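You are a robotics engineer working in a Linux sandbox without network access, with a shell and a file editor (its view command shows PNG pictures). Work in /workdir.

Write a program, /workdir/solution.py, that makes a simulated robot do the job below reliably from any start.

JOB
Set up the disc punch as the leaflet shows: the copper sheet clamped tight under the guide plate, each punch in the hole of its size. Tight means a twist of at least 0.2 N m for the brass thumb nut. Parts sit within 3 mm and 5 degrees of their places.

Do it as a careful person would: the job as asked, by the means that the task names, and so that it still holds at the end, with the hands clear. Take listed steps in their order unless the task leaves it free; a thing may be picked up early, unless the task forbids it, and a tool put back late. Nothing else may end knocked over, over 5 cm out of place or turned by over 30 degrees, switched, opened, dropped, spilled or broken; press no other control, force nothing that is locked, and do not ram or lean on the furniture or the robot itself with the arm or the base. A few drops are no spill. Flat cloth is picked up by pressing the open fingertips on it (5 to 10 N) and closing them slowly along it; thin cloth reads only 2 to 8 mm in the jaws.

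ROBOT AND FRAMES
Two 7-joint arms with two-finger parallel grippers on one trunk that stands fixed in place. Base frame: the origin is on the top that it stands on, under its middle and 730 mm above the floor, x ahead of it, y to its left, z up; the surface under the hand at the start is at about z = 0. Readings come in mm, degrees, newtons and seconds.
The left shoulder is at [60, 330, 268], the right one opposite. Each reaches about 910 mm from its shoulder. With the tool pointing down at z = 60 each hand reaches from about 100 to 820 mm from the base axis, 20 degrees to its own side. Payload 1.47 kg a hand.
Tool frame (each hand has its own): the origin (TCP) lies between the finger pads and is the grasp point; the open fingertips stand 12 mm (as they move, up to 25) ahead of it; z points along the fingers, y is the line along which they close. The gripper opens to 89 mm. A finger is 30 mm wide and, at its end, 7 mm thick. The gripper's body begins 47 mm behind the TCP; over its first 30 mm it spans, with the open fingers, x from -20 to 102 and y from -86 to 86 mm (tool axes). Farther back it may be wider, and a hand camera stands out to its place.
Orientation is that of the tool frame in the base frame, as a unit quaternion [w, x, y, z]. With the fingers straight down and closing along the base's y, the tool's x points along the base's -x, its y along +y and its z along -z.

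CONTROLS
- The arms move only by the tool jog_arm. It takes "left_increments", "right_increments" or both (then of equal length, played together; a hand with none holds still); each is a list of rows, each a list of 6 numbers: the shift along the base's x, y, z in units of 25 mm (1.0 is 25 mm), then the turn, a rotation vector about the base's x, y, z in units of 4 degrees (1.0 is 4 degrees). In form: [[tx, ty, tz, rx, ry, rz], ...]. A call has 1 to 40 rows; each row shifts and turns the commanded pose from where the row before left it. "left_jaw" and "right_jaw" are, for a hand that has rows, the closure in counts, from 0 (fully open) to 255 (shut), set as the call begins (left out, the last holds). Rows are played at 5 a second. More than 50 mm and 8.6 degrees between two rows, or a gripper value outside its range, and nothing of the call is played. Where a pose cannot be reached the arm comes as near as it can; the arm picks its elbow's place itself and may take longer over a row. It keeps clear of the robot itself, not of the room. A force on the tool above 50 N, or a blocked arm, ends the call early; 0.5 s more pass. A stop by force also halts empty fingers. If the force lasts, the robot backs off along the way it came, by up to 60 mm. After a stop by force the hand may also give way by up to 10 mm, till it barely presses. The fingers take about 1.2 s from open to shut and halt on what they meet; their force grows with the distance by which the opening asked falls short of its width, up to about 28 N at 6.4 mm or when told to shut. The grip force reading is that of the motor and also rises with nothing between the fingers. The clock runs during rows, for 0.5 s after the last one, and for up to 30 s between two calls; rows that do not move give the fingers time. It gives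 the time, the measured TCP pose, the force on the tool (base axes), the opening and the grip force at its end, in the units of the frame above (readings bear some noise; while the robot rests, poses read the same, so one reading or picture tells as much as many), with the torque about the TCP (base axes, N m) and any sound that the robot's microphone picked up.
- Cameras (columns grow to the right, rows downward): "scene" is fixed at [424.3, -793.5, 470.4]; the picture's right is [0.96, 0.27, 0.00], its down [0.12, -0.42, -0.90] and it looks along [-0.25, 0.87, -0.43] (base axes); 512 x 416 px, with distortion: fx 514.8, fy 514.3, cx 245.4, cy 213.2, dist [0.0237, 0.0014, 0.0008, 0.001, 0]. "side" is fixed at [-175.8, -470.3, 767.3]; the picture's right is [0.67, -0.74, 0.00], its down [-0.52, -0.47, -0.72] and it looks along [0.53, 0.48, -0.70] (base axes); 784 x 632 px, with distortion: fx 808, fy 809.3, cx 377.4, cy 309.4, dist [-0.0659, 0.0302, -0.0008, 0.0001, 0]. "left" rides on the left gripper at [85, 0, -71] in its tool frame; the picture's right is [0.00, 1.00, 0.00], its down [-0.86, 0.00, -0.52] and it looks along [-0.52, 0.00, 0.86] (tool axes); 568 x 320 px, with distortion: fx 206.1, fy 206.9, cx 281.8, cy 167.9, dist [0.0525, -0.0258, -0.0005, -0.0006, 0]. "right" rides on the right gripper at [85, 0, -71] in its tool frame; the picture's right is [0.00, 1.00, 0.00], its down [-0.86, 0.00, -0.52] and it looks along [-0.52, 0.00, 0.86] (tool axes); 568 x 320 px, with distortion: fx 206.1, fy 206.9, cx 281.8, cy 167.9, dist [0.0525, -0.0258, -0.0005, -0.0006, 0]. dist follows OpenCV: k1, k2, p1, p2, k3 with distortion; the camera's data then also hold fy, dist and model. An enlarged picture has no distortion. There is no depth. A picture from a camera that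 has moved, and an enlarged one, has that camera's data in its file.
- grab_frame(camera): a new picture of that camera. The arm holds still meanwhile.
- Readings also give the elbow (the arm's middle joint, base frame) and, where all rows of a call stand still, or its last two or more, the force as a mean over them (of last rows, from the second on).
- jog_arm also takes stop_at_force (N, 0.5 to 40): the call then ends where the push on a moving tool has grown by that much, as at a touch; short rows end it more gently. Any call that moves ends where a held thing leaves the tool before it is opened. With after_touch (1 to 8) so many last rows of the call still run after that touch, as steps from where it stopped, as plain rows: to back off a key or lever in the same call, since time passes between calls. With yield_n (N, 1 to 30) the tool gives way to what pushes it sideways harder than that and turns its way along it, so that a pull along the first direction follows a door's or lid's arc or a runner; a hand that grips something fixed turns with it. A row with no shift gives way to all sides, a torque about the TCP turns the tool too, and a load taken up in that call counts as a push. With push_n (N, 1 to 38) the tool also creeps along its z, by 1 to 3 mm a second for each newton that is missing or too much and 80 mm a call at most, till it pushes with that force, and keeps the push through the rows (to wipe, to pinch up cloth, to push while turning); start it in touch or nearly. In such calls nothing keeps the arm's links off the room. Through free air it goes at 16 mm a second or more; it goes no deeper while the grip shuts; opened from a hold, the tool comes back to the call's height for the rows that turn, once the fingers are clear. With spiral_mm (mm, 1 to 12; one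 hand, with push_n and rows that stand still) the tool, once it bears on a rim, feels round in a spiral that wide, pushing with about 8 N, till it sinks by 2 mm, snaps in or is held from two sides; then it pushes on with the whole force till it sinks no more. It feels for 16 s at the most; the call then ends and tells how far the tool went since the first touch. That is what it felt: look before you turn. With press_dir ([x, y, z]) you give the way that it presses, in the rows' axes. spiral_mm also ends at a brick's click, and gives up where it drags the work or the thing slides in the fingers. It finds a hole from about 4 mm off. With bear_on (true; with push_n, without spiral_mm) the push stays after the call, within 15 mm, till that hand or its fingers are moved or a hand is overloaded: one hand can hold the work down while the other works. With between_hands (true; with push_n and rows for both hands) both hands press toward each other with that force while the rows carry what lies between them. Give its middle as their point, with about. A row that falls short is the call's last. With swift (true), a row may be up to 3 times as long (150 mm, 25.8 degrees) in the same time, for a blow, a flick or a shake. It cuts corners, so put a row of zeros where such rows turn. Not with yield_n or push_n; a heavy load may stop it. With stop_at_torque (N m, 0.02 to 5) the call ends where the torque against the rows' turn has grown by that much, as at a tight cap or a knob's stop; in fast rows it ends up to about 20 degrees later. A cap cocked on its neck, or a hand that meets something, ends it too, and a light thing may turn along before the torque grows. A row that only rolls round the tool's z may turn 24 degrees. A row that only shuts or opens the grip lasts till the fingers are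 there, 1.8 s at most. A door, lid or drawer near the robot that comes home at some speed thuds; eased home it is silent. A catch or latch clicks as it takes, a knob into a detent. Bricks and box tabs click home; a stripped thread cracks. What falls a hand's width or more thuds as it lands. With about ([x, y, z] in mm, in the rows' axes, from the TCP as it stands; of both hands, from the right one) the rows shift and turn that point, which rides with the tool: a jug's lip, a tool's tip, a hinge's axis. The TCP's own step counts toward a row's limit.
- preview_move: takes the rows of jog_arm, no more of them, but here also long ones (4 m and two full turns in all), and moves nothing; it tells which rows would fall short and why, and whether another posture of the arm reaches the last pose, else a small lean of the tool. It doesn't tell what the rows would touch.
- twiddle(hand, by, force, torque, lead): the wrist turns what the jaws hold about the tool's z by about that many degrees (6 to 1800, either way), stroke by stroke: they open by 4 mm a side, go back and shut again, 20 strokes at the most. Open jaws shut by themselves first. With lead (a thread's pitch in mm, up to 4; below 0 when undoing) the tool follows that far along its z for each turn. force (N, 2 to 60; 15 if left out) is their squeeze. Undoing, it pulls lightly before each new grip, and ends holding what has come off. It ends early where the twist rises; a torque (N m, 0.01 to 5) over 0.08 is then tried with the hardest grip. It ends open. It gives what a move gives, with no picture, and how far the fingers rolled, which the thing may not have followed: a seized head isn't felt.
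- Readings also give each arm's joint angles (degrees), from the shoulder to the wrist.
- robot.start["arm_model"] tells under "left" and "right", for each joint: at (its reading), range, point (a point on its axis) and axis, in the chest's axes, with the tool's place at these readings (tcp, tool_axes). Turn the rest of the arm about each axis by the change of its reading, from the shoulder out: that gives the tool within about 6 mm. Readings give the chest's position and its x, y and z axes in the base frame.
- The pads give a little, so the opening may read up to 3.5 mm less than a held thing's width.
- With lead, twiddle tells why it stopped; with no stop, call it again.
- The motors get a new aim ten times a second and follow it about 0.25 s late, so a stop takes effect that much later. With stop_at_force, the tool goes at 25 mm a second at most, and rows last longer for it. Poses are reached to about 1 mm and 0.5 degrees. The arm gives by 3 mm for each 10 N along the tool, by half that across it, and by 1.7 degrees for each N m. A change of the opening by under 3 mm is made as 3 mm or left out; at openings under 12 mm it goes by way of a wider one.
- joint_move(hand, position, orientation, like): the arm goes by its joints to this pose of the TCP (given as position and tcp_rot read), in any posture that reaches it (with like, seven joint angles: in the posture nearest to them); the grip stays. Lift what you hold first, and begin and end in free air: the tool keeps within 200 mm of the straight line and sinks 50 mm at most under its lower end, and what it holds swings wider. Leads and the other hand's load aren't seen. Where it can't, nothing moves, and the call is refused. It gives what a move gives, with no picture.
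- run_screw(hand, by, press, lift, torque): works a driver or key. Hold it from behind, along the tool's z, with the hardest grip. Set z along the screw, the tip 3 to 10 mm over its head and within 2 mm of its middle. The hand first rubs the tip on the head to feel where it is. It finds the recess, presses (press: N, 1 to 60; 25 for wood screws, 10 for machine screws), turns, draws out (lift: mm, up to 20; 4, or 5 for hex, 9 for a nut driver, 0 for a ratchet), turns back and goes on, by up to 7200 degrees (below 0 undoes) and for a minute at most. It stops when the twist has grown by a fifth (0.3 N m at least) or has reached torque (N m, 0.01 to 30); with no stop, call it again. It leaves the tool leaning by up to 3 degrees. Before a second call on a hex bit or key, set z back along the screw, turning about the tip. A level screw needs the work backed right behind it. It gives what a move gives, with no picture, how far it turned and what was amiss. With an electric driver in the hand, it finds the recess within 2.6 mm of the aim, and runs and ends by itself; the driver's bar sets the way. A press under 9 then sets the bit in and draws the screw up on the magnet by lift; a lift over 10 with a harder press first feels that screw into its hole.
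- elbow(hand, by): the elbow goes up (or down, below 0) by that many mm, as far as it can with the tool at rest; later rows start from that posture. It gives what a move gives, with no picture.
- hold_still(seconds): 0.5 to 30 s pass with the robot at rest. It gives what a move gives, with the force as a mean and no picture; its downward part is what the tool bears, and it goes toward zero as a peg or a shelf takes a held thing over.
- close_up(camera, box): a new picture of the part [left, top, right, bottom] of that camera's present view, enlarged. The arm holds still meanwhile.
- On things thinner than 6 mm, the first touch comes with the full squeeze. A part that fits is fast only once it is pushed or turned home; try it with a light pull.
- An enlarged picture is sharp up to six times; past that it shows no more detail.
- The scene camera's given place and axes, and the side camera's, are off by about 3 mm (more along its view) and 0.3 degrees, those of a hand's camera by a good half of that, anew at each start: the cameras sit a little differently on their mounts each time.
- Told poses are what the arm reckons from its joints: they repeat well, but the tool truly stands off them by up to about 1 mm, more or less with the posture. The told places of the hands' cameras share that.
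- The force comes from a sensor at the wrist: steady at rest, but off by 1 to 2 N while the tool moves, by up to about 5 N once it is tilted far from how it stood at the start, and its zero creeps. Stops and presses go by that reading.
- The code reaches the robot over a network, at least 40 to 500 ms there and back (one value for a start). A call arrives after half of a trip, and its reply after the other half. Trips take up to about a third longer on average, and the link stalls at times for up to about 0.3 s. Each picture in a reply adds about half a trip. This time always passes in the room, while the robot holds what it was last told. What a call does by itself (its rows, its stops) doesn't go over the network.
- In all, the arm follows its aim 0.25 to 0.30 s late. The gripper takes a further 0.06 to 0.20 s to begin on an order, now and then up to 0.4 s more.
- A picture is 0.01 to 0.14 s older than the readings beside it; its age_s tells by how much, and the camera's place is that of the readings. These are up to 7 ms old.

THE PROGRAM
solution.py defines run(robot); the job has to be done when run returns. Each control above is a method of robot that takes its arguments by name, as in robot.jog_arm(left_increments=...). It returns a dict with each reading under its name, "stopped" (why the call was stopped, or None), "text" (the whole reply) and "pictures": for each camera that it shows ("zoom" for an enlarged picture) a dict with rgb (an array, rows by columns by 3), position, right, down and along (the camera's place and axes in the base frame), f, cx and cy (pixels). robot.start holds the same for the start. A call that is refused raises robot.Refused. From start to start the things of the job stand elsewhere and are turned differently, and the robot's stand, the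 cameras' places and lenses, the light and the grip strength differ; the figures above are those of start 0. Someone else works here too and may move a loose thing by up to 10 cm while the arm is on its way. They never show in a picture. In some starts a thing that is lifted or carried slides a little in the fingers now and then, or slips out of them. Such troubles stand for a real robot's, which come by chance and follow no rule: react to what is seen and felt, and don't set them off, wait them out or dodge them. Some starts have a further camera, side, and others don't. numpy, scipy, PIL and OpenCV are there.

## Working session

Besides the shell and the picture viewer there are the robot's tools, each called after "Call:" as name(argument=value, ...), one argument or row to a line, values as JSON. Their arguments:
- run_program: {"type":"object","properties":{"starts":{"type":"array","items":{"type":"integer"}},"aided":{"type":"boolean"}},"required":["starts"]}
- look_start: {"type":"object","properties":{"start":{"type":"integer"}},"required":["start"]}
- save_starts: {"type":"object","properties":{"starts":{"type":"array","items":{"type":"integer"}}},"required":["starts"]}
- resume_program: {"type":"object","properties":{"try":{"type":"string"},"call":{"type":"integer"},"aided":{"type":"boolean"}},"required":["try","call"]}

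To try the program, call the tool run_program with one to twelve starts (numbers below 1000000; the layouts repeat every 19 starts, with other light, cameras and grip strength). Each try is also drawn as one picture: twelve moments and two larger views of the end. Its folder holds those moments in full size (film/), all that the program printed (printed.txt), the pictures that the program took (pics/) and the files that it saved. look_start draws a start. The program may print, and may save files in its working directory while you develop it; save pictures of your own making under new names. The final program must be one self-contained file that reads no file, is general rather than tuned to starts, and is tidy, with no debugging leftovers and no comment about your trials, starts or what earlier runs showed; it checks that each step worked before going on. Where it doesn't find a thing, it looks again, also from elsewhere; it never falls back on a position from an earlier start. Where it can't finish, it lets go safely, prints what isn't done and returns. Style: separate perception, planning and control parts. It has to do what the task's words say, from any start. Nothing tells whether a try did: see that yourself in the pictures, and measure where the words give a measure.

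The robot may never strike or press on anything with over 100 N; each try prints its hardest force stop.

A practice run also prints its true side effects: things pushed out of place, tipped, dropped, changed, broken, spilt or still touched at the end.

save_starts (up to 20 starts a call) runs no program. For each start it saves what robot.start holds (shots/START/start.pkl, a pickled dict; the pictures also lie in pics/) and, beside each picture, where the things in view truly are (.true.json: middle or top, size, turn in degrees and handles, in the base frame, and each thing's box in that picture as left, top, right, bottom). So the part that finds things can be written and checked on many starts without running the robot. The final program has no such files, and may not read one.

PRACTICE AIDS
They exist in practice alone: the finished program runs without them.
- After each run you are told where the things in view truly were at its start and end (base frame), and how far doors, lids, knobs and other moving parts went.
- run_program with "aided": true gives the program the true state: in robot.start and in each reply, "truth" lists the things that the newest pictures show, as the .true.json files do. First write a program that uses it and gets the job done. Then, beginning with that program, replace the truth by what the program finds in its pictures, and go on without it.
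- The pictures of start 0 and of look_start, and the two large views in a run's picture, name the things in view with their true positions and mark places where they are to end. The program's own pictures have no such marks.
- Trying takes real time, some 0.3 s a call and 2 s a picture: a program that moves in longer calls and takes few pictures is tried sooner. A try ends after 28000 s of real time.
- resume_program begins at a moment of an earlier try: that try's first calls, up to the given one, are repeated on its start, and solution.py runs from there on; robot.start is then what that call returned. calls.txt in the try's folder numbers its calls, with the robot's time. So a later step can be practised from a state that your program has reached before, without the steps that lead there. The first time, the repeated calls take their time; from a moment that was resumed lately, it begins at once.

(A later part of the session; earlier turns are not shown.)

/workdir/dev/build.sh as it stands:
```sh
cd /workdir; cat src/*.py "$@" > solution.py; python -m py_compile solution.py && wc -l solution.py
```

Call:
run_program(
  starts=[54,48],
  aided=true,
)

```text
start 54: the program ran to its end; ended at 1996 s after 850 calls; force stops 0; side effects: none; picture: runs/050_start54/film.png
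truly, at the start (base frame, mm): copper sheet middle [360.0, 147.0, 17.0], turned -94.0 degrees; guide plate middle [460.0, 141.0, 21.0], turned -94.0 degrees; ten millimetre punch middle [426.0, -315.0, 35.0], turned -81.0 degrees; twelve millimetre punch middle [437.0, -387.0, 35.0], turned -81.0 degrees; fourteen millimetre punch middle [431.0, -351.0, 35.0], turned -81.0 degrees; sixteen millimetre punch middle [403.0, 27.0, 30.0], turned 29.0 degrees; nineteen millimetre punch middle [366.0, -354.0, 30.0], turned -123.0 degrees; twenty-two millimetre punch middle [316.0, 22.0, 30.0], turned 13.0 degrees; twenty-five millimetre punch middle [183.0, -91.0, 30.0], turned -66.0 degrees; brass thumb nut middle [253.0, -165.0, 9.0], turned -140.0 degrees; brass thumb nut middle [295.0, -40.0, 9.0], turned 150.0 degrees; punch leaflet middle [632.0, -98.0, 133.0], turned -90.0 degrees; plate rest middle [410.0, 144.0, 8.0], turned -94.0 degrees; blue t-shirt middle [388.0, -598.0, 27.0], its own corners (two of the hem, then the upper outer ends) [[437.0, -543.0, 39.0], [438.0, -694.0, 6.0], [292.0, -613.0, 5.0], [420.0, -524.0, 31.0]], the middle of its top edge [433.0, -532.0, 6.0], 25% lying open; punch stand middle [452.0, -329.0, 10.0], turned -81.0 degrees; shirt tray middle [290.0, -606.0, 20.0], turned -90.0 degrees
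truly, at the end (base frame, mm): copper sheet middle [418.0, -99.0, 27.0], turned -90.0 degrees; guide plate middle [418.0, -98.0, 33.0], turned -90.0 degrees; ten millimetre punch middle [402.0, -58.0, 57.0], turned -129.0 degrees; twelve millimetre punch middle [402.0, -84.0, 57.0], turned -87.0 degrees; fourteen millimetre punch middle [402.0, -110.0, 57.0], turned -33.0 degrees; sixteen millimetre punch middle [402.0, -139.0, 57.0], turned -20.0 degrees; nineteen millimetre punch middle [430.0, -60.0, 57.0], turned -14.0 degrees; twenty-two millimetre punch middle [430.0, -95.0, 57.0], turned 48.0 degrees; twenty-five millimetre punch middle [429.0, -134.0, 57.0], turned -54.0 degrees; brass thumb nut middle [418.0, -164.0, 47.0], turned -173.0 degrees; brass thumb nut middle [418.0, -32.0, 47.0], turned 83.0 degrees; purple t-shirt middle [197.0, -615.0, 24.0], its own corners (two of the hem, then the upper outer ends) [[152.0, -593.0, 5.0], [184.0, -597.0, 6.0], [135.0, -584.0, 7.0], [227.0, -669.0, 5.0]], the middle of its top edge [204.0, -546.0, 6.0], 28% lying open; shirt tray middle [290.0, -606.0, 20.0], turned -90.0 degrees; blue t-shirt middle [388.0, -598.0, 27.0], its own corners (two of the hem, then the upper outer ends) [[437.0, -543.0, 39.0], [438.0, -694.0, 6.0], [292.0, -613.0, 5.0], [420.0, -524.0, 31.0]], the middle of its top edge [433.0, -532.0, 6.0], 25% lying open; gold end ball middle [294.0, 434.0, 7.0], turned -90.0 degrees; pendant bar middle [443.0, 638.0, 53.0], turned -90.0 degrees
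[98] Setback: the copper sheet doesn't show in its place.
[222] Setback: the thumb nut doesn't show in its place.
[455] Setback: the 22 mm punch doesn't show in its place.
[686] Setback: the 10 mm punch doesn't show in its place.
[846] The disc punch is set up.
[850] cpu 127s

start 48: the program ran to its end; ended at 1843 s after 819 calls; force stops 0; side effects: none; picture: runs/050_start48/film.png
truly, at the start (base frame, mm): copper sheet middle [215.0, 132.0, 17.0], turned -64.0 degrees; guide plate middle [305.0, 175.0, 21.0], turned -64.0 degrees; ten millimetre punch middle [239.0, -220.0, 35.0], turned -97.0 degrees; twelve millimetre punch middle [230.0, -292.0, 35.0], turned -97.0 degrees; fourteen millimetre punch middle [234.0, -256.0, 35.0], turned -97.0 degrees; sixteen millimetre punch middle [229.0, -16.0, 30.0], turned 153.0 degrees; nineteen millimetre punch middle [470.0, -29.0, 30.0], turned -157.0 degrees; twenty-two millimetre punch middle [343.0, -134.0, 30.0], turned -78.0 degrees; twenty-five millimetre punch middle [402.0, -328.0, 30.0], turned -135.0 degrees; brass thumb nut middle [423.0, 94.0, 9.0], turned -30.0 degrees; brass thumb nut middle [279.0, -6.0, 9.0], turned -86.0 degrees; blue t-shirt middle [388.0, -548.0, 27.0], its own corners (two of the hem, then the upper outer ends) [[437.0, -493.0, 39.0], [438.0, -644.0, 6.0], [292.0, -563.0, 5.0], [420.0, -474.0, 31.0]], the middle of its top edge [433.0, -482.0, 6.0], 25% lying open; punch stand middle [260.0, -241.0, 10.0], turned -97.0 degrees; shirt tray middle [290.0, -556.0, 20.0], turned -90.0 degrees; plate rest middle [260.0, 154.0, 8.0], turned -64.0 degrees; punch leaflet middle [602.0, -73.0, 133.0], turned -92.0 degrees
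truly, at the end (base frame, mm): copper sheet middle [417.0, -47.0, 27.0], turned -90.0 degrees; guide plate middle [418.0, -48.0, 33.0], turned -90.0 degrees; ten millimetre punch middle [402.0, -7.0, 57.0], turned 6.0 degrees; twelve millimetre punch middle [402.0, -33.0, 57.0], turned -155.0 degrees; fourteen millimetre punch middle [402.0, -60.0, 57.0], turned -16.0 degrees; sixteen millimetre punch middle [402.0, -88.0, 57.0], turned 106.0 degrees; nineteen millimetre punch middle [430.0, -10.0, 57.0], turned -73.0 degrees; twenty-two millimetre punch middle [429.0, -45.0, 57.0], turned -23.0 degrees; twenty-five millimetre punch middle [430.0, -84.0, 57.0], turned -60.0 degrees; brass thumb nut middle [418.0, 18.0, 47.0], turned -35.0 degrees; brass thumb nut middle [418.0, -114.0, 47.0], turned -105.0 degrees; purple t-shirt middle [197.0, -565.0, 24.0], its own corners (two of the hem, then the upper outer ends) [[152.0, -543.0, 5.0], [184.0, -547.0, 6.0], [135.0, -534.0, 7.0], [227.0, -619.0, 5.0]], the middle of its top edge [204.0, -496.0, 6.0], 28% lying open; shirt tray middle [290.0, -556.0, 20.0], turned -90.0 degrees; gold end ball middle [290.0, 542.0, 7.0], turned -90.0 degrees; blue t-shirt middle [388.0, -548.0, 27.0], its own corners (two of the hem, then the upper outer ends) [[437.0, -493.0, 39.0], [438.0, -644.0, 6.0], [292.0, -563.0, 5.0], [420.0, -474.0, 31.0]], the middle of its top edge [433.0, -482.0, 6.0], 25% lying open; gold end ball middle [294.0, 484.0, 7.0], turned -90.0 degrees
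[95] Setback: the copper sheet doesn't show in its place.
[216] Setback: the thumb nut doesn't show in its place.
[431] Setback: the 22 mm punch doesn't show in its place.
[656] Setback: the 10 mm punch doesn't show in its place.
[815] The disc punch is set up.
[819] cpu 149s
```

```bash
cd /workdir && for r in 54 48; do grep -A9 "sabotage" runs/050_start$r/trace.txt | grep -v "elbow\|work_error\|^--\|Setback" | cut -c1-175; echo; done
```

```text
[98|184] sabotage doubt copper sheet
[136|245] count_parts #6 coppe:0.91 guide:0.89 thumb:0.77 thumb:0.76 16 mm:0.74 19 mm:0.70 25 mm:0.68 14 mm:0.67 12 mm:0.67 22 mm:0.65 10 mm:0.62 missing []
[137|252] INSTALL copper sheet
[146|263] identify #7 [418.8 -98.8  17. ] -> copper sheet [ 416.4 -100.3   26.9] yaw89.9 tilt0.0 q0.76 err[-1.6 -1.3 -0.6] ttilt0
[147|264] INSTALL guide plate
[160|288] identify #8 [459.5 139.7  27. ] -> guide plate [459.7 140.5  25.5] yaw-93.9 tilt0.0 q0.76 err[-0.3 -0.5 -1. ] ttilt0
[164|295] follow_up #9 d[0.4 0.8 0.1] q0.54 err[ 0.   0.4 -0.9] ttilt0
[170|306] grip True left guide plate [460.  141.3  37.8] h86 p0 w56.0 f28.3
[174|312] grip_seen #10 [-0.2  0.  12.8] d[ 0.1 -0.3 -0.8] turn0.0 q0.46 err[-0.1  0.3 -0.8] ttilt0
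[222|400] sabotage doubt thumb nut
[269|477] identify #19 [417.4 -33.4  62.5] -> thumb nut [417.7 -32.4  61.7] yaw-0.0 tilt0.0 q0.83 err[-0.3 -0.4 -0.8] ttilt0
[269|477] count_parts #20 thumb:0.75 16 mm:0.75 19 mm:0.74 25 mm:0.67 14 mm:0.67 12 mm:0.67 22 mm:0.66 10 mm:0.64 thumb:0.83 missing []
[278|490] check_work #22 gu:0.79/1.3 done 2
[279|492] INSTALL thumb nut
[288|504] identify #23 [417.7 -32.4  61.7] -> thumb nut [417.7 -32.3  61.5] yaw-0.0 tilt0.0 q0.82 err[-0.3 -0.3 -1. ] ttilt0
[289|507] INSTALL thumb nut
[455|1299] sabotage doubt 22 mm punch
[501|1372] identify #45 [428.8 -96.4  87. ] -> 22 mm punch [429.6 -95.1  85.4] yaw0.0 tilt0.0 q0.72 err[-0.4 -0.1 -1.6] ttilt0
[501|1372] count_parts #46 16 mm:0.76 19 mm:0.73 14 mm:0.69 12 mm:0.68 10 mm:0.64 22 mm:0.72 missing []
[510|1388] check_work #48 gu:0.81/1.2 th:0.79/1.3 th:0.73/0.8 25:0.68/1.1 done 5
[511|1390] INSTALL 22 mm punch
[520|1400] identify #52 [429.6 -95.1  85.4] -> 22 mm punch [429.6 -95.1  85.5] yaw0.0 tilt0.0 q0.71 err[-0.4 -0.1 -1.5] ttilt0
[521|1408] INSTALL 19 mm punch
[534|1438] identify #53 [ 363.9 -354.2   60.9] -> 19 mm punch [ 364.2 -354.3   60. ] yaw0.0 tilt0.0 q0.57 err[-1.8 -0.3  0. ] ttilt0
[686|1714] sabotage doubt 10 mm punch
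[733|1790] identify #79 [401.3 -58.8  87. ] -> 10 mm punch [401.9 -58.3  86.7] yaw0.0 tilt0.0 q0.74 err[-0.1 -0.3 -0.3] ttilt0
[733|1790] count_parts #80 10 mm:0.74 missing []
[742|1809] check_work #82 gu:0.91/1.9 th:0.81/1.9 th:0.72/1.6 25:0.72/2.0 22:0.76/0.4 19:0.77/1.9 16:0.75/1.7 14:0.79/1.6 12:0.76/1.4 done 10
[743|1812] INSTALL 10 mm punch
[752|1823] identify #91 [401.9 -58.3  86.7] -> 10 mm punch [402.  -58.   86.1] yaw0.0 tilt0.0 q0.74 err[ 0.  -0.  -0.9] ttilt0
[761|1843] sabotage unseen guide plate
[761|1843] sabotage unseen 14 mm punch
[761|1843] check_work #93 gu:0.90/1.5 th:0.83/1.5 th:0.73/1.2 25:0.69/1.6 22:0.77/0.2 19:0.76/1.4 16:0.76/1.3 14:0.79/1.1 12:0.76/1.1 10:0.78/0.3 done 9
[808|1921] identify #103 [417.9 -98.5  38. ] -> guide plate [416.8 -99.7  36.9] yaw-90.3 tilt0.0 q0.81 err[-1.2 -1.7 -1.6] ttilt0
[817|1934] identify #104 [ 401.3 -111.3   87. ] -> 14 mm punch [ 401.2 -111.3   87.3] yaw0.0 tilt0.0 q0.66 err[-0.8 -1.3  0.3] ttilt0
[817|1934] count_parts #105 guide:0.81 14 mm:0.66 missing []
[818|1943] INSTALL guide plate
[827|1954] identify #106 [416.8 -99.7  36.9] -> guide plate [416.9 -99.8  37.2] yaw-90.3 tilt0.0 q0.87 err[-1.1 -1.8 -1.3] ttilt0
[828|1955] INSTALL 14 mm punch
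[837|1966] identify #107 [ 401.2 -111.3   87.3] -> 14 mm punch [ 401.2 -111.6   86.7] yaw0.0 tilt0.0 q0.69 err[-0.8 -1.6 -0.3] ttilt0

[95|187] sabotage doubt copper sheet
[134|252] count_parts #6 coppe:0.91 guide:0.88 thumb:0.79 thumb:0.77 25 mm:0.76 16 mm:0.68 12 mm:0.67 22 mm:0.66 19 mm:0.65 14 mm:0.64 10 mm:0.64 missing []
[135|259] INSTALL copper sheet
[144|270] identify #7 [418.8 -46.2  17. ] -> copper sheet [417.3 -47.3  26.4] yaw89.5 tilt0.0 q0.74 err[-0.7 -0.3 -1.1] ttilt0
[145|272] INSTALL guide plate
[158|298] identify #8 [306.7 175.4  27. ] -> guide plate [305.  175.6  26.1] yaw-64.0 tilt0.0 q0.73 err[-0.   0.6 -0.4] ttilt0
[162|312] follow_up #9 d[-0.3  0.3  0.2] q0.54 err[-0.3  0.9 -0.2] ttilt0
[168|324] grip True left guide plate [304.9 175.   37.6] h116 p0 w55.9 f24.9
[216|403] sabotage doubt thumb nut
[263|483] identify #19 [417.9  17.6  62.5] -> thumb nut [418.   17.5  62.2] yaw0.0 tilt0.0 q0.86 err[ 0.  -0.5 -0.3] ttilt0
[263|483] count_parts #20 thumb:0.78 25 mm:0.77 16 mm:0.69 12 mm:0.66 14 mm:0.66 22 mm:0.65 10 mm:0.64 19 mm:0.63 thumb:0.86 missing []
[272|499] check_work #22 gu:0.83/1.4 done 2
[273|500] INSTALL thumb nut
[282|511] identify #23 [418.   17.5  62.2] -> thumb nut [418.   17.6  62.3] yaw0.0 tilt0.0 q0.84 err[-0.  -0.4 -0.2] ttilt0
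[283|517] INSTALL thumb nut
[292|529] identify #24 [278.8  -5.6  17.4] -> thumb nut [278.3  -5.8  17. ] yaw0.0 tilt0.0 q0.86 err[-0.7  0.2 -0.5] ttilt0
[431|1123] sabotage doubt 22 mm punch
[477|1203] identify #45 [429.5 -45.3  87. ] -> 22 mm punch [429.6 -44.4  86.6] yaw0.0 tilt0.0 q0.63 err[ 0.6  0.6 -0.4] ttilt0
[477|1203] count_parts #46 16 mm:0.71 12 mm:0.66 10 mm:0.65 14 mm:0.65 19 mm:0.61 22 mm:0.63 missing []
[486|1222] check_work #48 gu:0.84/0.8 th:0.81/1.0 th:0.73/0.7 25:0.64/0.7 done 5
[487|1224] INSTALL 22 mm punch
[496|1236] identify #52 [429.6 -44.4  86.6] -> 22 mm punch [429.7 -44.5  86.7] yaw0.0 tilt0.0 q0.63 err[ 0.7  0.5 -0.3] ttilt0
[497|1244] INSTALL 19 mm punch
[506|1256] identify #53 [469.7 -29.1  59.8] -> 19 mm punch [470.1 -28.9  60. ] yaw0.0 tilt0.0 q0.63 err[ 0.1  0.1 -0. ] ttilt0
[656|1545] sabotage doubt 10 mm punch
[702|1625] identify #78 [402.   -7.8  87. ] -> 10 mm punch [401.8  -7.1  87. ] yaw0.0 tilt0.0 q0.72 err[-0.2 -0.1  0. ] ttilt0
[702|1625] count_parts #79 10 mm:0.72 missing []
[711|1643] check_work #81 gu:0.90/0.7 th:0.79/0.7 th:0.75/0.6 25:0.67/0.4 22:0.70/0.2 19:0.72/0.5 16:0.74/0.7 14:0.79/0.7 12:0.71/0.8 done 10
[712|1646] INSTALL 10 mm punch
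[721|1658] identify #90 [401.8  -7.1  87. ] -> 10 mm punch [401.8  -7.   87. ] yaw0.0 tilt0.0 q0.70 err[-0.2 -0.   0. ] ttilt0
[730|1677] sabotage unseen guide plate
[730|1677] sabotage unseen 14 mm punch
[730|1677] check_work #92 gu:0.90/0.9 th:0.81/0.8 th:0.73/0.7 25:0.66/0.6 22:0.72/0.2 19:0.73/0.6 16:0.75/0.8 14:0.79/0.8 12:0.69/0.9 10:0.79/0.6 done 9
[777|1760] identify #102 [417.9 -48.4  38. ] -> guide plate [417.4 -48.1  37.4] yaw-90.1 tilt0.0 q0.82 err[-0.6 -0.1 -1.1] ttilt0
[786|1773] identify #103 [402.  -60.3  87. ] -> 14 mm punch [401.5 -60.1  86.5] yaw0.0 tilt0.0 q0.68 err[-0.5 -0.1 -0.5] ttilt0
[786|1773] count_parts #104 guide:0.82 14 mm:0.68 missing []
[787|1783] INSTALL guide plate
[796|1794] identify #105 [417.4 -48.1  37.4] -> guide plate [417.4 -48.2  37.2] yaw-90.1 tilt0.0 q0.89 err[-0.6 -0.2 -1.3] ttilt0
[797|1796] INSTALL 14 mm punch
[806|1808] identify #106 [401.5 -60.1  86.5] -> 14 mm punch [401.6 -60.   86.6] yaw0.0 tilt0.0 q0.68 err[-0.4  0.  -0.4] ttilt0
```

View /workdir/runs/050_start54/film.png

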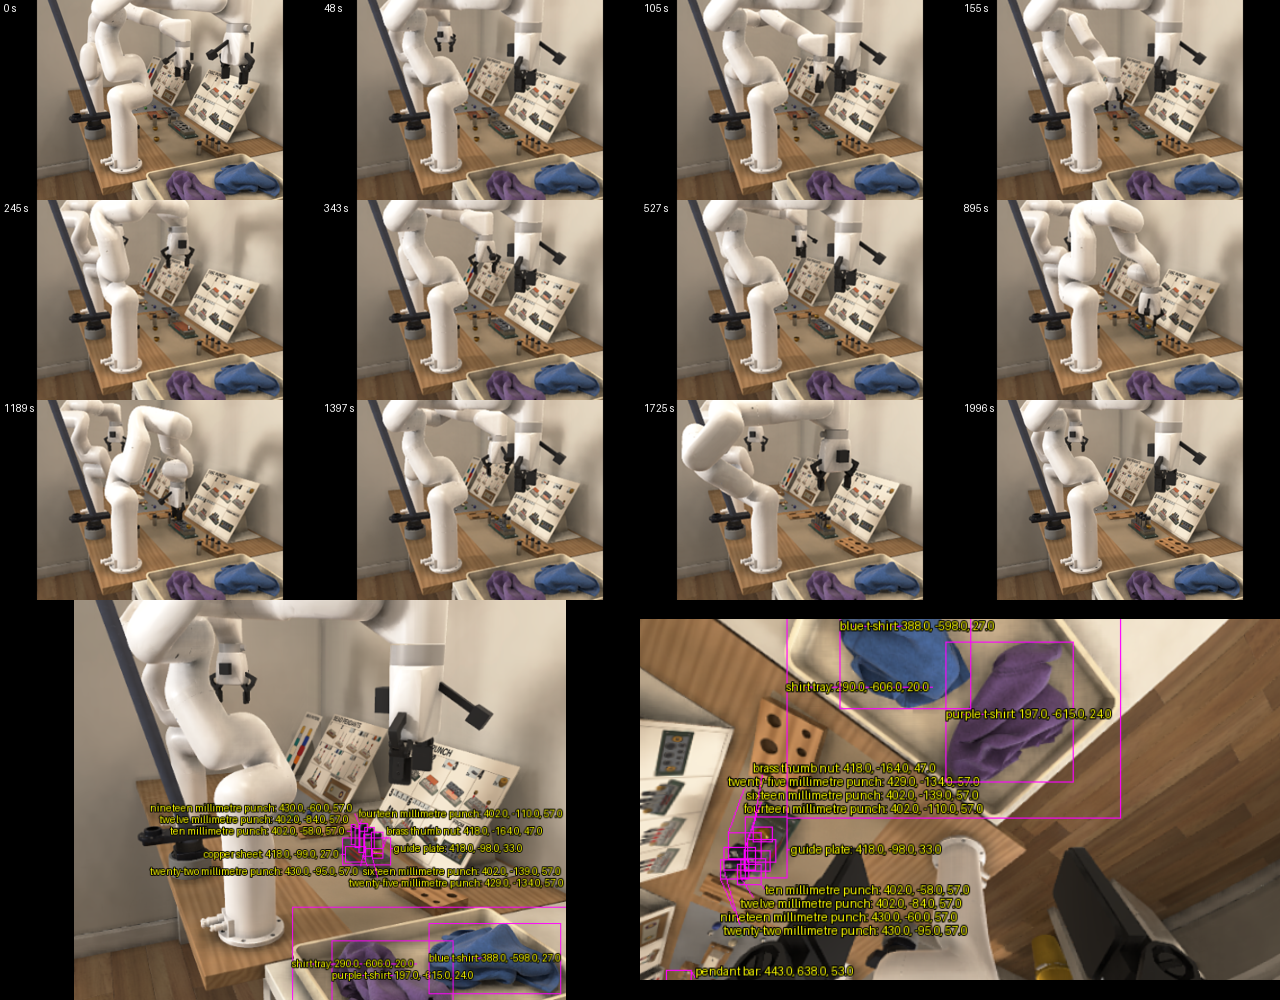

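```bash
cd /workdir && cat src/00_head.py && sed -n 1,60p src/10_kit.py && cat src/50_arm.py
```

```text
"""Sets up the disc punch: sheet, guide plate, two thumb nuts, seven punches.

Lengths are in mm and angles in degrees. A pose is a 4 x 4 matrix in the base frame.
"""
import copy
import heapq
import itertools
from collections import Counter
from contextlib import suppress
from dataclasses import dataclass, field, replace
from functools import cache, cached_property

import cv2
import numpy as np
from scipy import ndimage
from scipy.spatial.transform import Rotation

# ======================================================================================
# Geometry
# ======================================================================================

UP = np.array([0.0, 0.0, 1.0])
ONES = np.ones(3, np.float32)


def pose(at=(0, 0, 0), turn=(0, 0, 0)):
    """The pose at a point, turned by a rotation vector."""
    result = np.eye(4)
    result[:3, :3] = Rotation.from_rotvec(np.array(turn, float), degrees=True).as_matrix()
    result[:3, 3] = at
    return result


UPRIGHT, UPSIDE_DOWN = pose(), pose(turn=(0, 180, 0))


def level(at, yaw=0.0):
    return pose(at, (0, 0, yaw))


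def lying(at, heading):
    """The pose whose z axis is level and points along the heading."""
    return level(at, heading) @ pose(turn=(0, 90, 0))


def shifted(frame, shift):
    result = frame.copy()
    result[:3, 3] += shift
    return result


def apply(frame, points):
    return np.asarray(points) @ frame[:3, :3].T + frame[:3, 3]


def inverse(frame):
    return np.linalg.inv(frame)


def origin(frame):
    return frame[:3, 3]


def turn_of(frame):
    return Rotation.from_matrix(frame[:3, :3]).as_rotvec(degrees=True)


def bearing(vector):
    return float(np.degrees(np.arctan2(vector[1], vector[0])))


def yaw_of(frame):
    return bearing(frame[:, 0])


def tilt_of(frame):
    return float(np.degrees(np.arccos(np.clip(frame[2, 2], -1, 1))))


def direction(degrees):
    return np.array([np.cos(np.radians(degrees)), np.sin(np.radians(degrees)), 0.0])


def wrapped(degrees):
    return (degrees + 180) % 360 - 180


def length(vectors):
    return np.linalg.norm(vectors, axis=-1)


def unit(vectors):
    return vectors / (length(vectors)[..., None] + 1e-9)


def alike(frame, other):
    difference = inverse(frame) @ other
    return length(origin(difference)) < 20 and length(turn_of(difference)) < 12


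def tool_pose(at, heading, pitch=0.0, roll=0.0):
    """Fingers down, with the hand camera looking along the heading; pitch raises the camera."""
    return level(at, heading) @ pose(turn=(0, 180, 0)) @ pose(turn=(roll, pitch, 0))


def tool_angles(frame):
    """Heading, pitch and roll of a tool pose."""
    quaternion = Rotation.from_matrix(frame[:3, :3] * [-1, 1, -1]).as_quat()
    heading = wrapped(2 * np.degrees(np.arctan2(quaternion[2], quaternion[3])))
    roll, pitch, _ = turn_of(inverse(tool_pose((0, 0, 0), heading)) @ frame)
    return heading, pitch, roll


# ======================================================================================
# The kit. A shape's frame lies in the middle of its top face, with z up.
#
# An outline is an array with one row for each edge point: the point, the edge's direction,
# and 1 where the side to the left of that direction is known to be the darker one.
# ======================================================================================


def line(start, end, dark=0, count=24):
    start, end = np.array(start, float), np.array(end, float)
    points = start + np.outer(np.linspace(0.06, 0.94, count), end - start)
    return np.c_[points, np.tile(unit(end - start), (count, 1)), np.full(count, dark)]


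def arc(centre, radius, start=0.0, end=2 * np.pi, dark=0, count=24):
    angles = start + (end - start) * (np.arange(count) + 0.5) / count
    spokes = np.c_[np.cos(angles), np.sin(angles), np.zeros(count)]
    along = np.cross(UP, spokes) * np.sign(end - start)
    return np.c_[centre + radius * spokes, along, np.full(count, dark)]


def beside_disc(rows, eye, z, radius):
    """Those rows that a level disc about the axis doesn't hide from the eye."""
    sight = eye - rows[:, :3]
    share = (z - rows[:, 2]) / (sight[:, 2] + 1e-9)
    crossing = rows[:, :2] + share[:, None] * sight[:, :2]
    return rows[(share < 0) | (share > 1) | (length(crossing) > radius)]


class Cylinder:
    """The edges of an upright cylinder as an eye sees them."""

    def __init__(self, eye, radius):
        self.radius = radius
        middle = np.arctan2(eye[1], eye[0])
        half = np.arccos(min(0.999, radius / max(length(eye[:2]), 1e-6)))
        self.left, self.right = middle - half, middle + half

    def near_rim(self, z, **style):
        return arc(z * UP, self.radius, self.left, self.right, **style)

    def far_rim(self, z, **style):
        return arc(z * UP, self.radius, self.right, self.left + 2 * np.pi, **style)

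    def sides(self, low, high, **style):
        left, right = (self.radius * direction(np.degrees(a)) for a in (self.left, self.right))
        return np.vstack([line(right + low * UP, right + high * UP, **style),
                          line(left + high * UP, left + low * UP, **style)])


@dataclass(frozen=True)
class Slab:
    name: str
    length: float
    width: float
    height: float
    holes: tuple = ()

    def outline(self, eye):
        """The face that is turned to the eye."""
# ======================================================================================
# Control
# ======================================================================================


class Setback(Exception):
    """A step didn't work; a new look at the table and another go may mend it."""


class Unfinished(Exception):
    """The job can't be carried on."""


class Arm:
    """One arm with its gripper and camera."""

    def __init__(self, robot, hand):
        self.robot, self.hand = robot, hand
        self.camera = HandCamera()
        self.load, self.least_opening = None, 0.0
        self.park = arm_pose(hand, 300, 50 * SIDES[hand], 350)
        self.read(robot.start)

    def read(self, reply):
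        """Takes in the readings of a reply and gives the reason for its stop, if any."""
        w, x, y, z = reply[f"{self.hand}_tcp_rot"]
        turn = Rotation.from_quat([x, y, z, w]).as_rotvec(degrees=True)
        self.tool = pose(reply[f"{self.hand}_position"], turn)
        self.opening = reply[f"{self.hand}_gripper_width"]
        self.twist = SIDES[self.hand] * reply[f"{self.hand}_joint angles"][6]
        self.elbow = np.array(reply[f"{self.hand}_elbow"])
        stop = reply["stopped"] or ""
        if self.load and ("left the tool" in stop or self.opening < self.least_opening):
            name, self.load = self.load.shape.name, None
            raise Setback(f"the {name} left the fingers")
        return stop

    def rows(self, poses, step=np.inf, turn=np.inf):
        rows = []
        for start, end in zip([self.tool, *poses], poses):
            shift, spin = origin(end) - origin(start), turn_of(end @ inverse(start))
            count = int(max(length(shift) / step, length(spin) / turn)) + 1
            rows += [(np.r_[shift / 25, spin / 4] / count).tolist()] * count
        return rows

    def jog(self, poses, step=30.0, rest=0, opening=None, **options):
        """Moves through poses, then rests for so many rows. Gives the reason for a stop, if any."""
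        if opening is not None:
            options[f"{self.hand}_jaw"] = int(np.clip(round(255 * (1 - opening / FULL_OPENING)), 0, 255))
        rows = self.rows(poses, step, 8.0) + [[0.0] * 6] * rest
        for first in range(0, len(rows), 40):
            options[f"{self.hand}_increments"] = rows[first:first + 40]
            stop = self.read(self.robot.jog_arm(**options))
            if stop:
                return stop
        return ""

    def move(self, poses, **options):
        """Moves through free air. Tells whether the last pose was reached."""
        stop = self.jog(poses, **options)
        if stop:
            raise Setback(f"the {self.hand} hand was stopped: {stop}")
        return length(origin(self.tool) - origin(poses[-1])) < 4

    def follow(self, route, **options):
        """Goes along a route, and back again if it falls short. Tells whether it got to the end."""
        if self.move(route, rest=1, **options):
            return True
        reached = np.argmin([np.linalg.norm((tool - self.tool) * [100, 100, 100, 1]) for tool in route])
        self.move(route[max(reached - 1, 0)::-1])
        return False

    def reaches(self, route, then=(), margin=0.0):
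        """Whether a route can be gone, and the poses after it, also if these are nearer by a margin."""
        inward = margin * direction(bearing(SHOULDERS[self.hand] - origin(route[-1])))
        spare = [shifted(tool, inward) for tool in (*then[::-1], route[-1]) if margin]
        rows = self.rows([*route[::-4][::-1], *then, *spare])
        return "fall short" not in self.robot.preview_move(**{f"{self.hand}_increments": rows})["text"]

    def settle(self, goal):
        """Creeps up on a pose as closely as the motors allow. Tells whether it is in reach."""
        for _ in range(4):
            if not self.move([goal], step=8, rest=1):
                return False
            if length((origin(self.tool) - origin(goal))[:2]) < 0.3:
                break
        return True

    def touch(self, goal, force, step=1.2):
        """Goes slowly to a pose, or as far as the first touch. Tells whether it touched."""
        return bool(self.jog([goal], step=step, stop_at_force=force))

    def rise(self, height, step=12.0):
        self.move(way_up(self.tool, height), step=step)

    def set_opening(self, opening):
        if abs(opening - self.opening) > 1.5:
            self.jog([], rest=2 + int(abs(opening - self.opening) / 14), opening=opening)

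    def press(self, force, poses=(), **options):
        """Bears down with a force, at rest or while moving through poses."""
        self.jog(poses, push_n=force, press_dir=[0, 0, -1], **options)

    def grip(self, load, lies_flat=False):
        """Closes the fingers, on the thin sheet only lightly. Tells whether they hold the load."""
        aim, give, loss = (load.width - 2.4, 0.45, 2.0) if load.shape is SHEET else (0, 1.7, 4.0)
        if lies_flat:
            self.press(6, rest=6, bear_on=True)
            self.press(6, rest=8, bear_on=True, opening=aim)
        else:
            self.set_opening(aim)
        if -give < self.opening - load.width < 1.2:
            self.load, self.least_opening = load, load.width - loss
            return True
        self.set_opening(max(self.opening, load.width) + RELEASE_PLAY)
        return False

    def release(self):
        opening, self.load = self.load.width + RELEASE_PLAY, None
        self.jog([], rest=4, opening=opening)

    def screw(self, **limit):
        """Turns the nut between the fingers clockwise. Gives the reason for a stop, if any."""
        return self.read(self.robot.twiddle(hand=self.hand, by=1800, lead=THREAD_LEAD, **limit))

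    def unwind(self):
        """Brings the wrist to the middle of its range."""
        self.move([self.tool @ level((0, 0, 0), turn) for turn in np.linspace(0, self.twist, 4)[1:]])

    def stand_by(self):
        """From wherever it starts, draws in above the table and then swings to its parking pose."""
        start = arm_coordinates(self.hand, self.tool)
        start[3] += 360 * round((180 + self.twist - start[3]) / 360)
        end = arm_coordinates(self.hand, self.park)
        drawn_in = np.array([end[0], start[1], end[2], start[3], 0, 0])
        self.move(sweep(self.hand, start, drawn_in) + sweep(self.hand, drawn_in, end), opening=FULL_OPENING)
        self.square_up()

    def square_up(self):
        """At the parking pose, takes the posture with the elbow straight up."""
        x, y, z, w = Rotation.from_matrix(self.park[:3, :3]).as_quat().tolist()
        self.read(self.robot.joint_move(hand=self.hand, position=origin(self.park).tolist(),
                                        orientation=[w, x, y, z], like=[-50, -30, 0, 125, 0, 85, 0]))

    def raise_elbow(self):
        sag = Posture(self.hand, self.tool).elbow[2] - self.elbow[2]
        if sag > 30:
            self.read(self.robot.elbow(hand=self.hand, by=float(sag)))

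    def view(self, box):
        picture = self.robot.close_up(camera=self.hand, box=box)["pictures"]["zoom"]
        tool = self.tool.copy()
        axes = np.array([picture["right"], picture["down"], picture["along"]]).T
        tool[:3, :3] = axes @ HandCamera.NOMINAL[:3, :3].T
        return View(picture, self.camera, tool)

    def look(self, point, radius):
        return self.view(self.camera.box_around(self.tool, point, radius))

    def look_over_table(self, x):
        """From a lookout, the strip of the table about x that the fingers don't hide."""
        middle = HandCamera.CENTRE[0] + SIDES[self.hand] * min(0.6 * (self.tool[0, 3] - x), 102)
        return self.view([int(middle) - 178, 0, int(middle) + 178, 200])
```

```bash
cd /workdir && sed -n 139,500p src/40_plan.py
```

```text
def gripper_points(opening):
    """Points on the gripper in the tool's frame, each with the room that it should be given."""
    tip, gap = finger_reach(opening), opening / 2
    pieces = [(block((-15, 15), (gap, gap + 7), (tip - 40, tip), spacing=5), 0),            # finger
              (block((-8, 8), (gap + 7, gap + 15), (tip - 40, tip - 12), spacing=5), 0),    # its rib
              (block((-18, 18), (gap, gap + 42), (-77, tip - 45), spacing=14), 5),          # links
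              (block((-38, 38), (0, 60), (-150, -52), spacing=25), 8),                      # body
              (block((68, 112), (0, 18), (-108, -60), spacing=12), 7),                      # camera
              (block((-62, 80), (0, 25), (-155, -102), spacing=28), 10)]                    # its mount
    half = np.vstack([np.c_[points, np.full(len(points), room)] for points, room in pieces])
    return np.vstack([half, half * [1, -1, 1, 1]])


def finger_solids(tool, opening):
    return [Solid(tool @ pose((0, side * (opening / 2 + 9), finger_reach(opening) - 45)), (16, 9, 45))
            for side in (1, -1)]


class Posture:
    """How an arm stands, with its elbow up, when the tool is at a pose."""

    def __init__(self, hand, tool):
        shoulder, axis = SHOULDERS[hand], tool[:3, 2]
        self.flange = origin(tool) - TOOL_LENGTH * axis
        self.elbow = shoulder + UPPER_ARM * UP
        for _ in range(4):
            back = self.elbow - self.flange
            offset = unit(back - (back @ axis) * axis)
            self.wrist = self.flange + WRIST_OFFSET * offset
            out = self.wrist - shoulder
            self.stretch = length(out)
            cosine = (UPPER_ARM ** 2 + self.stretch ** 2 - FOREARM ** 2) / (2 * UPPER_ARM * self.stretch)
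            rise = np.arctan2(out[2], length(out[:2])) + np.arccos(np.clip(cosine, -1, 1))
            self.elbow = shoulder + UPPER_ARM * (np.cos(rise) * direction(bearing(out)) + np.sin(rise) * UP)
        self.twist = bearing(-offset @ tool[:3, :2])
        forearm = self.wrist - self.elbow
        self.bend = bearing((forearm @ axis, -forearm @ offset))
        self.from_other_arm = length(([self.flange, origin(tool)] - shoulder * [1, -1, 1])[:, :2]).min()

    @property
    def possible(self):
        return (115 < self.stretch < 635 and abs(self.twist) < 162 and self.bend > 15
                and self.from_other_arm > 195)

    @property
    def strain(self):
        return ((self.twist / 130) ** 4 + max(0, self.stretch - 450) / 100
                + (max(0, 165 - self.stretch) / 13) ** 2 + max(0, 250 - self.from_other_arm) / 10)

    @property
    def points(self):
        """Points along the wrist and the forearm."""
        return np.array([self.flange, *np.linspace(self.wrist, (self.wrist + self.elbow) / 2, 3)])


def clearance(solids, tool, opening, load=None):
    """The least distance between the gripper, with what it holds, and the solids."""
    local = gripper_points(round(opening))
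    if load:
        local = np.vstack([local, np.pad(load.points, ((0, 0), (0, 1)))])
    points, middle = apply(tool, local[:, :3]), apply(tool, (20, 0, -45))
    near = [solid for solid in solids if solid.distance(middle) < 190]
    return min(((solid.distance(points) - local[:, 3]).min() for solid in near), default=40.0)


def clears_table(tool, opening):
    local = gripper_points(round(opening))
    return (apply(tool, local[:, :3])[:, 2] >= local[:, 3]).all()


def arm_is_clear(scene, posture):
    """Whether the wrist and the forearm keep off the tall things and over the low ones."""
    centres = posture.points
    room = [centres[:, 2] - 65, *(solid.distance(centres) for solid in scene.tall_things())]
    return np.min(room) > WRIST_RADIUS


def above(tool, rise):
    """The pose that lies higher by rise; once clear of its work, a leaning tool also draws back."""
    return shifted(tool, rise * UP - np.clip(rise - STRAIGHT_RISE, 0, 90) * tool[:3, 2] * [1, 1, 0])


def way_up(tool, rise):
    return [above(tool, min(rise, STRAIGHT_RISE)), above(tool, rise)]


def awkwardness(scene, solids, hand, tool, opening):
    """A cost for working at a pose; infinite where the arm can't be there."""
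    postures = Posture(hand, tool), Posture(hand, above(tool, PICK_HOVER))
    if not all(posture.possible and arm_is_clear(scene, posture) for posture in postures):
        return np.inf
    room = clearance(solids, tool, opening) if clears_table(tool, opening) else 0
    if room < 0.5:
        return np.inf
    points = apply(tool, gripper_points(round(opening))[:, :3])
    from_pedestal = length((points - SHOULDERS[hand])[:, :2]).min()
    return postures[0].strain + 8 / (1 + min(room, 20)) + max(0, 85 - from_pedestal) / 2


def arm_coordinates(hand, tool):
    """Reach and swing about the shoulder, height, the heading relative to the swing, pitch, roll."""
    offset = origin(tool) - SHOULDERS[hand]
    heading, pitch, roll = tool_angles(tool)
    swing = bearing(offset)
    return np.array([length(offset[:2]), swing, tool[2, 3], (heading - swing) % 360, pitch, roll])


def arm_pose(hand, reach, swing, height, turn=180.0, pitch=0.0, roll=0.0):
    at = SHOULDERS[hand] * [1, 1, 0] + reach * direction(swing) + height * UP
    return tool_pose(at, swing + turn, pitch, roll)


def sweep(hand, start, end, tuck=0.0):
    """Poses between two sets of arm coordinates. The wrist never passes its stop on the way."""
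    change = np.abs(np.array(end) - start)
    way = length([change[0], np.radians(change[1]) * max(start[0], end[0]), change[2]])
    count = int(max(way + 2 * tuck, 3 * change[3:].max()) / 22) + 2
    rows = np.linspace(start, end, count)
    bulge, bow = min(max(0, 260 - (start[0] + end[0]) / 2), way / 3), np.sin(np.linspace(0, np.pi, count))
    rows[:, 0] += bulge * bow - tuck * np.minimum(2 * bow, 1)
    return [arm_pose(hand, *row) for row in rows]


def plan_route(scene, hand, start, goal, opening, load):
    """The lowest clear way from one pose to another, or None."""
    solids = scene.obstacles()
    lowest = max(min(start[2, 3], goal[2, 3]),
                 CARRY_HEIGHT + start[2, 3] - load.at(start).bottom if load else 135)
    for tuck, height in itertools.product((0, 90), lowest + np.array([0, 15, 30, 50, 80, 130, 220])):
        up, down = (way_up(tool, max(0, height - tool[2, 3])) for tool in (start, goal))
        poses = sweep(hand, arm_coordinates(hand, up[1]), arm_coordinates(hand, down[1]), tuck)
        postures = [Posture(hand, tool) for tool in poses]
        if (np.abs(np.diff([posture.twist for posture in postures])) > 90).any():
            continue
        if all(arm_is_clear(scene, posture) and clearance(solids, shifted(tool, -SAG * UP), opening, load) > 8
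               for tool, posture in zip(poses[1:-1], postures[1:-1])):
            return [up[0], *poses, down[0], goal]
    return None


def points_down(tool):
    return tool[2, 2] < -0.45


def grip_pose(point, low, width, heading, pitch, aside=0.0):
    """The pose with the pads on the vertical through a point and their lowest corner at height low."""
    tool, tip = tool_pose((0, 0, 0), heading, pitch), finger_reach(width)
    corner = -FINGER_HALF_WIDTH * np.sign(pitch)
    contact = apply(tool, (corner * min(1, abs(pitch) / 55) + aside, 0, tip))
    return shifted(tool, (*(np.array(point[:2]) - contact[:2]), low - apply(tool, (corner, 0, tip))[2]))


def slab_grasps(part, pitch):
    """Across the width. The less the pads get of a slab, the nearer to its middle they have to be."""
    if part.shape is PLATE:
        holds = [(9.3, 14), (6.5, 7), (4.5, 0)]
    else:
        holds = [(8.0, 28), (4.5, 28)] + ([] if pitch else [(-1.5, 12)])
    for cost, (bite, leeway) in zip((2.5, 4, 7), holds):
        asides = sorted(set(np.linspace(-leeway, leeway, 5)), key=abs)
        for aside, face, heading in itertools.product(asides, faces(part.shape), (0, 180)):
            tool = part.pose @ face @ grip_pose((aside, 0), -bite, part.shape.width, heading, pitch)
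            if points_down(tool):
                yield cost + abs(aside) / 3, [tool]


def lying_grasps(part, pitch):
    """Across a round part's axis, or by its two ends."""
    shape, headings = part.shape, bearing(part.pose[:, 2]) + np.array([0, 180])
    depths = (NUT.head / 2,) if shape is NUT else (18, 6, 32, 48)
    for (cost, depth), bite, heading in itertools.product(enumerate(depths), (9, 3), headings):
        point = apply(part.pose, -depth * UP)
        low = max(point[2] - bite, part.bottom + 0.8)
        yield cost + 6 / bite, [grip_pose(point, low, shape.width, heading, pitch)]
    if shape is NUT and abs(pitch) > 30:  # with the fingertips short of its foot, so that it can be stood up
        tool = grip_pose(part.top, part.bottom + 0.8, shape.width, headings[int(pitch < 0)], pitch)
        past_foot = -shape.height - fingertip_height(inverse(part.pose) @ tool, shape.width)
        yield 1, [shifted(tool, (past_foot + 0.5) * direction(headings[0]))]
    if abs(tilt_of(part.pose) - 90) < 12 and abs(pitch) <= 30:
        low = part.bottom + shape.width / 4
        for aside, heading in itertools.product((0, -7, 7, -13, 13), headings + 90):
            yield 3 + abs(aside) / 8, [grip_pose(part.middle, low, shape.height, heading, pitch, aside)]


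def standing_grasps(part, pitch):
    """Across a round part, from any side."""
    shape = part.shape
    outward = bearing(min((part.top - shoulder for shoulder in SHOULDERS.values()), key=length))
    headings = outward + np.arange(0, 360, 15)
    holds = list(itertools.product((14.5, 7.5) if shape is NUT else (28, 20, 12), (0, -7, 7)))
    if shape is not NUT and abs(pitch) > 20:  # by the pads' foremost corner, which keeps the hand back
        holds.append((32, 10 * np.sign(pitch) + pitch / 7))
    for bite, aside in holds:
        low = part.bottom + shape.height - bite
        yield (70 / bite + abs(aside) / 8,
               [grip_pose(part.top, low, shape.width, heading, pitch, aside) for heading in headings])


def grasps(part, pitch):
    """Ways to take a part, as (cost, tool poses that all hold it alike)."""
    if isinstance(part.shape, Slab):
        return slab_grasps(part, pitch)
    return lying_grasps(part, pitch) if 8 < tilt_of(part.pose) < 172 else standing_grasps(part, pitch)


def placements(scene, hand, load, target, spins, without=None):
    """The tool poses that put a load at a pose turned by one of the spins: (cost, pose), best first."""
    solids, found = scene.obstacles(without), []
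    for spin in spins:
        tool = level(origin(target), spin) @ shifted(target, -origin(target)) @ inverse(load.grip)
        if points_down(tool):
            found.append((awkwardness(scene, solids, hand, tool, load.width + RELEASE_PLAY), tool))
    return sorted((item for item in found if item[0] < np.inf), key=lambda item: item[0])


def free_spots(scene, hand, without=None):
    """Places on the table near the die that have much room about them, best first."""
    spots = scene.die.top * [1, 1, 0] + lattice((240, 240, 0), 20)
    reach = length((spots - SHOULDERS[hand])[:, :2])
    room = np.min([solid.distance(spots + 8 * UP) for solid in scene.obstacles(without)], axis=0)
    usable = (reach > 240) & (reach < 560) & (room > 35) & (spots[:, 0] > 130)
    kept = []
    for spot in spots[usable][np.argsort((np.abs(reach - 370) / 12 - np.minimum(room, 105))[usable])]:
        if all(length(spot - other) > 50 for other in kept):
            kept.append(spot)
    return kept[:5]


def lean(part, tool):
    """By how much the tool would have to lean to hold the part upright."""
    return 180 - tilt_of(inverse(tool) @ part.pose)


def can_be_raised(scene, part):
    """Whether a hand can lean so far over the top of a lying part that it can stand it up."""
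    solids = scene.obstacles()
    return any(lean(part, tool) < STEEP_PITCH + 3 and awkwardness(scene, solids, hand, tool, FULL_OPENING) < 3
               for _, (tool,) in itertools.islice(grasps(part, STEEP_PITCH), 2) for hand in SHOULDERS)


def on_its_sides(shape, spot):
    return [pose(spot + (Part(shape, UPRIGHT).solid.half[0] + 3) * UP, (0, side, 0)) for side in (90, -90)]


def resting_poses(scene, hand, shape, upright, without):
    """Where a part may be let go: upright, or else with its axis lying."""
    if isinstance(shape, Slab) and REST in scene.holders and upright:
        rest = shifted(scene.holders[REST][0].pose, -REST.height * UP)
        yield from (rest @ pose((0, y, REST_BAR.height + shape.height)) for y in (50, -50))
    for spot in free_spots(scene, hand, without):
        yield from [level(spot + (shape.height + 0.9) * UP)] if upright else on_its_sides(shape, spot)


def set_downs(scene, hand, load, upright, without=None, suits=lambda part: True):
    """Tool poses that leave a load in a free place."""
    solids = scene.obstacles(without)
    for target in resting_poses(scene, hand, load.shape, upright, without):
        spins = range(0, 360, 15 if Part(load.shape, target).bottom < REST.height else 180)
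        tools = (tool for _, tool in placements(scene, hand, load, target, spins, without)
                 if clearance(solids, shifted(tool, 4 * UP), load.width + 18, load) > 3
                 and suits(load.at(tool)))
        yield from itertools.islice(tools, 3)


def plan_set_downs(scene, hand, load, tried):
    """Tool poses that leave a load upright, else lying on a spot not yet tried, else where it came from."""
    def fresh(part):
        return all(length(part.top - spot) > 40 for spot in tried)

    def handy(part):
        return fresh(part) and can_be_raised(scene, part)

    lying_down = (set_downs(scene, hand, load, False, suits=suits) for suits in (handy, fresh))
    for tools in (set_downs(scene, hand, load, True), *lying_down, [load.source]):
        yield from itertools.islice(tools, 4)


def onward_cost(scene, hand, part, tool, seat):
    """What it takes to bring a part to its seat once it is held like this."""
    load = Load.taken(part, tool)
    angle = lean(part, tool)
    if angle < STEEP_PITCH + 3:
        direct = placements(scene, hand, load, seat, symmetries(part.shape), part)
        if direct and tilt_of(part.pose) < 30:
            return direct[0][0]
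        if direct or next(set_downs(scene, hand, load, True, part), None) is not None:
            return 12 + angle / 10
    if isinstance(part.shape, Slab) and angle < 90:
        return np.inf
    laid = (target @ inverse(load.grip) for target in on_its_sides(part.shape, np.zeros(3)))
    can_lie = any(points_down(tool) and clears_table(tool, load.width) for tool in laid)
    return 30 + abs(angle - 90) / 10 if can_lie else np.inf


def plan_picks(scene, part, seat):
    """(hand, tool pose, opening) for taking a part, best first."""
    solids, ready, serial = scene.obstacles(part), [], itertools.count()
    ways = [(cost + abs(pitch) / 10 + risk, Load.taken(part, tools[0]).width + play, tools)
            for pitch in PITCHES for cost, tools in grasps(part, pitch) for play, risk in ((18, 0), (7, 3))]
    for cost, opening, tools in sorted(ways, key=lambda way: way[0]):
        while ready and ready[0][0] < cost + 2:
            yield heapq.heappop(ready)[2:]
        for hand in SHOULDERS:
            costs = np.array([awkwardness(scene, solids, hand, tool, opening) for tool in tools])
            if costs.min() < np.inf:
                costs += cost + onward_cost(scene, hand, part, tools[0], seat)
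            for index in np.argsort(costs)[:4]:
                if costs[index] < np.inf:
                    heapq.heappush(ready, (costs[index], next(serial), hand, tools[index], opening))
    while ready:
        yield heapq.heappop(ready)[2:]


def plan_drags(scene, part):
    """(hand, tool pose, shift) for drawing a part into the open with the shut fingers, best first."""
    solids = scene.obstacles(part)
    points = Load(part.shape, part.pose, None).points

    def room(shift):
        return sum(min(solid.distance(points + share * shift).min() for solid in solids)
                   for share in (0.3, 0.6, 1, 1.5))

    shifts = heapq.nlargest(5, (35 * direction(way) for way in range(0, 360, 15)), key=room)
    if isinstance(part.shape, Slab):
        spots = apply(part.pose, [(*HOLES[size], 0) for size in (22, 25, 19)])
    else:
        spots = [part.middle + (part.middle[2] - part.bottom) * UP]
    found = []
    for (rank, shift), spot, hand in itertools.product(enumerate(shifts), spots, SHOULDERS):
        for side, pitch in itertools.product((90, -90, 0, 180), (45, -35)):
            tool = grip_pose(spot, spot[2], 0, bearing(shift) + side, pitch)
            cost = sum(awkwardness(scene, solids, hand, end, 0) for end in (tool, shifted(tool, shift)))
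            cost += rank + length(spot - part.middle) / 12 + 4 * (side % 180 == 0)
            found.append((cost, hand, tool, shift))
    return [way[1:] for way in sorted(found, key=lambda way: way[0]) if way[0] < np.inf]


def lookout(hand, x, y, height):
    """A pose high over the table with the camera over (x, y), looking to the hand's own side."""
    side = SIDES[hand]
    coordinates = arm_coordinates(hand, tool_pose((x, y + 85 * side, height), 90 * side))
    coordinates[0] = np.clip(coordinates[0], 250, 620)
    return arm_pose(hand, *coordinates)


def survey_stations(hand, attempt):
    """Poses from which a hand sees its half of the table; each attempt has other ones."""
    first, last = (150, -170) if hand == "left" else (-380, 20)
    near, far, slide = ((250, 400, 0), (400, 190, 40), (330, 410, -40))[attempt % 3]
    rows = np.arange(first, last - SIDES[hand], -80 * SIDES[hand]) + slide * SIDES[hand]
    return [lookout(hand, x, y, 330) for x, y in zip(itertools.cycle((near, far)), rows)]


def inspection_stations(hand, point):
    """Three poses that show a point from well apart."""
    x, back = np.clip(point[0], 250, 340), -SIDES[hand]
    if abs(point[1] - SHOULDERS[hand][1]) < 220:
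        x = 350
    return [lookout(hand, x + dx, point[1] + back * dy, 290)
            for dx, dy in ((-70, 40), (70, 40), (0, 190))]
```

```bash
cd /workdir && sh dev/build.sh && python dev/lint.py; cp solution.py dev/solution_v051.txt
```

```text
2017 solution.py
undefined self in top
2018 lines; 0 over 110; longest 110
```

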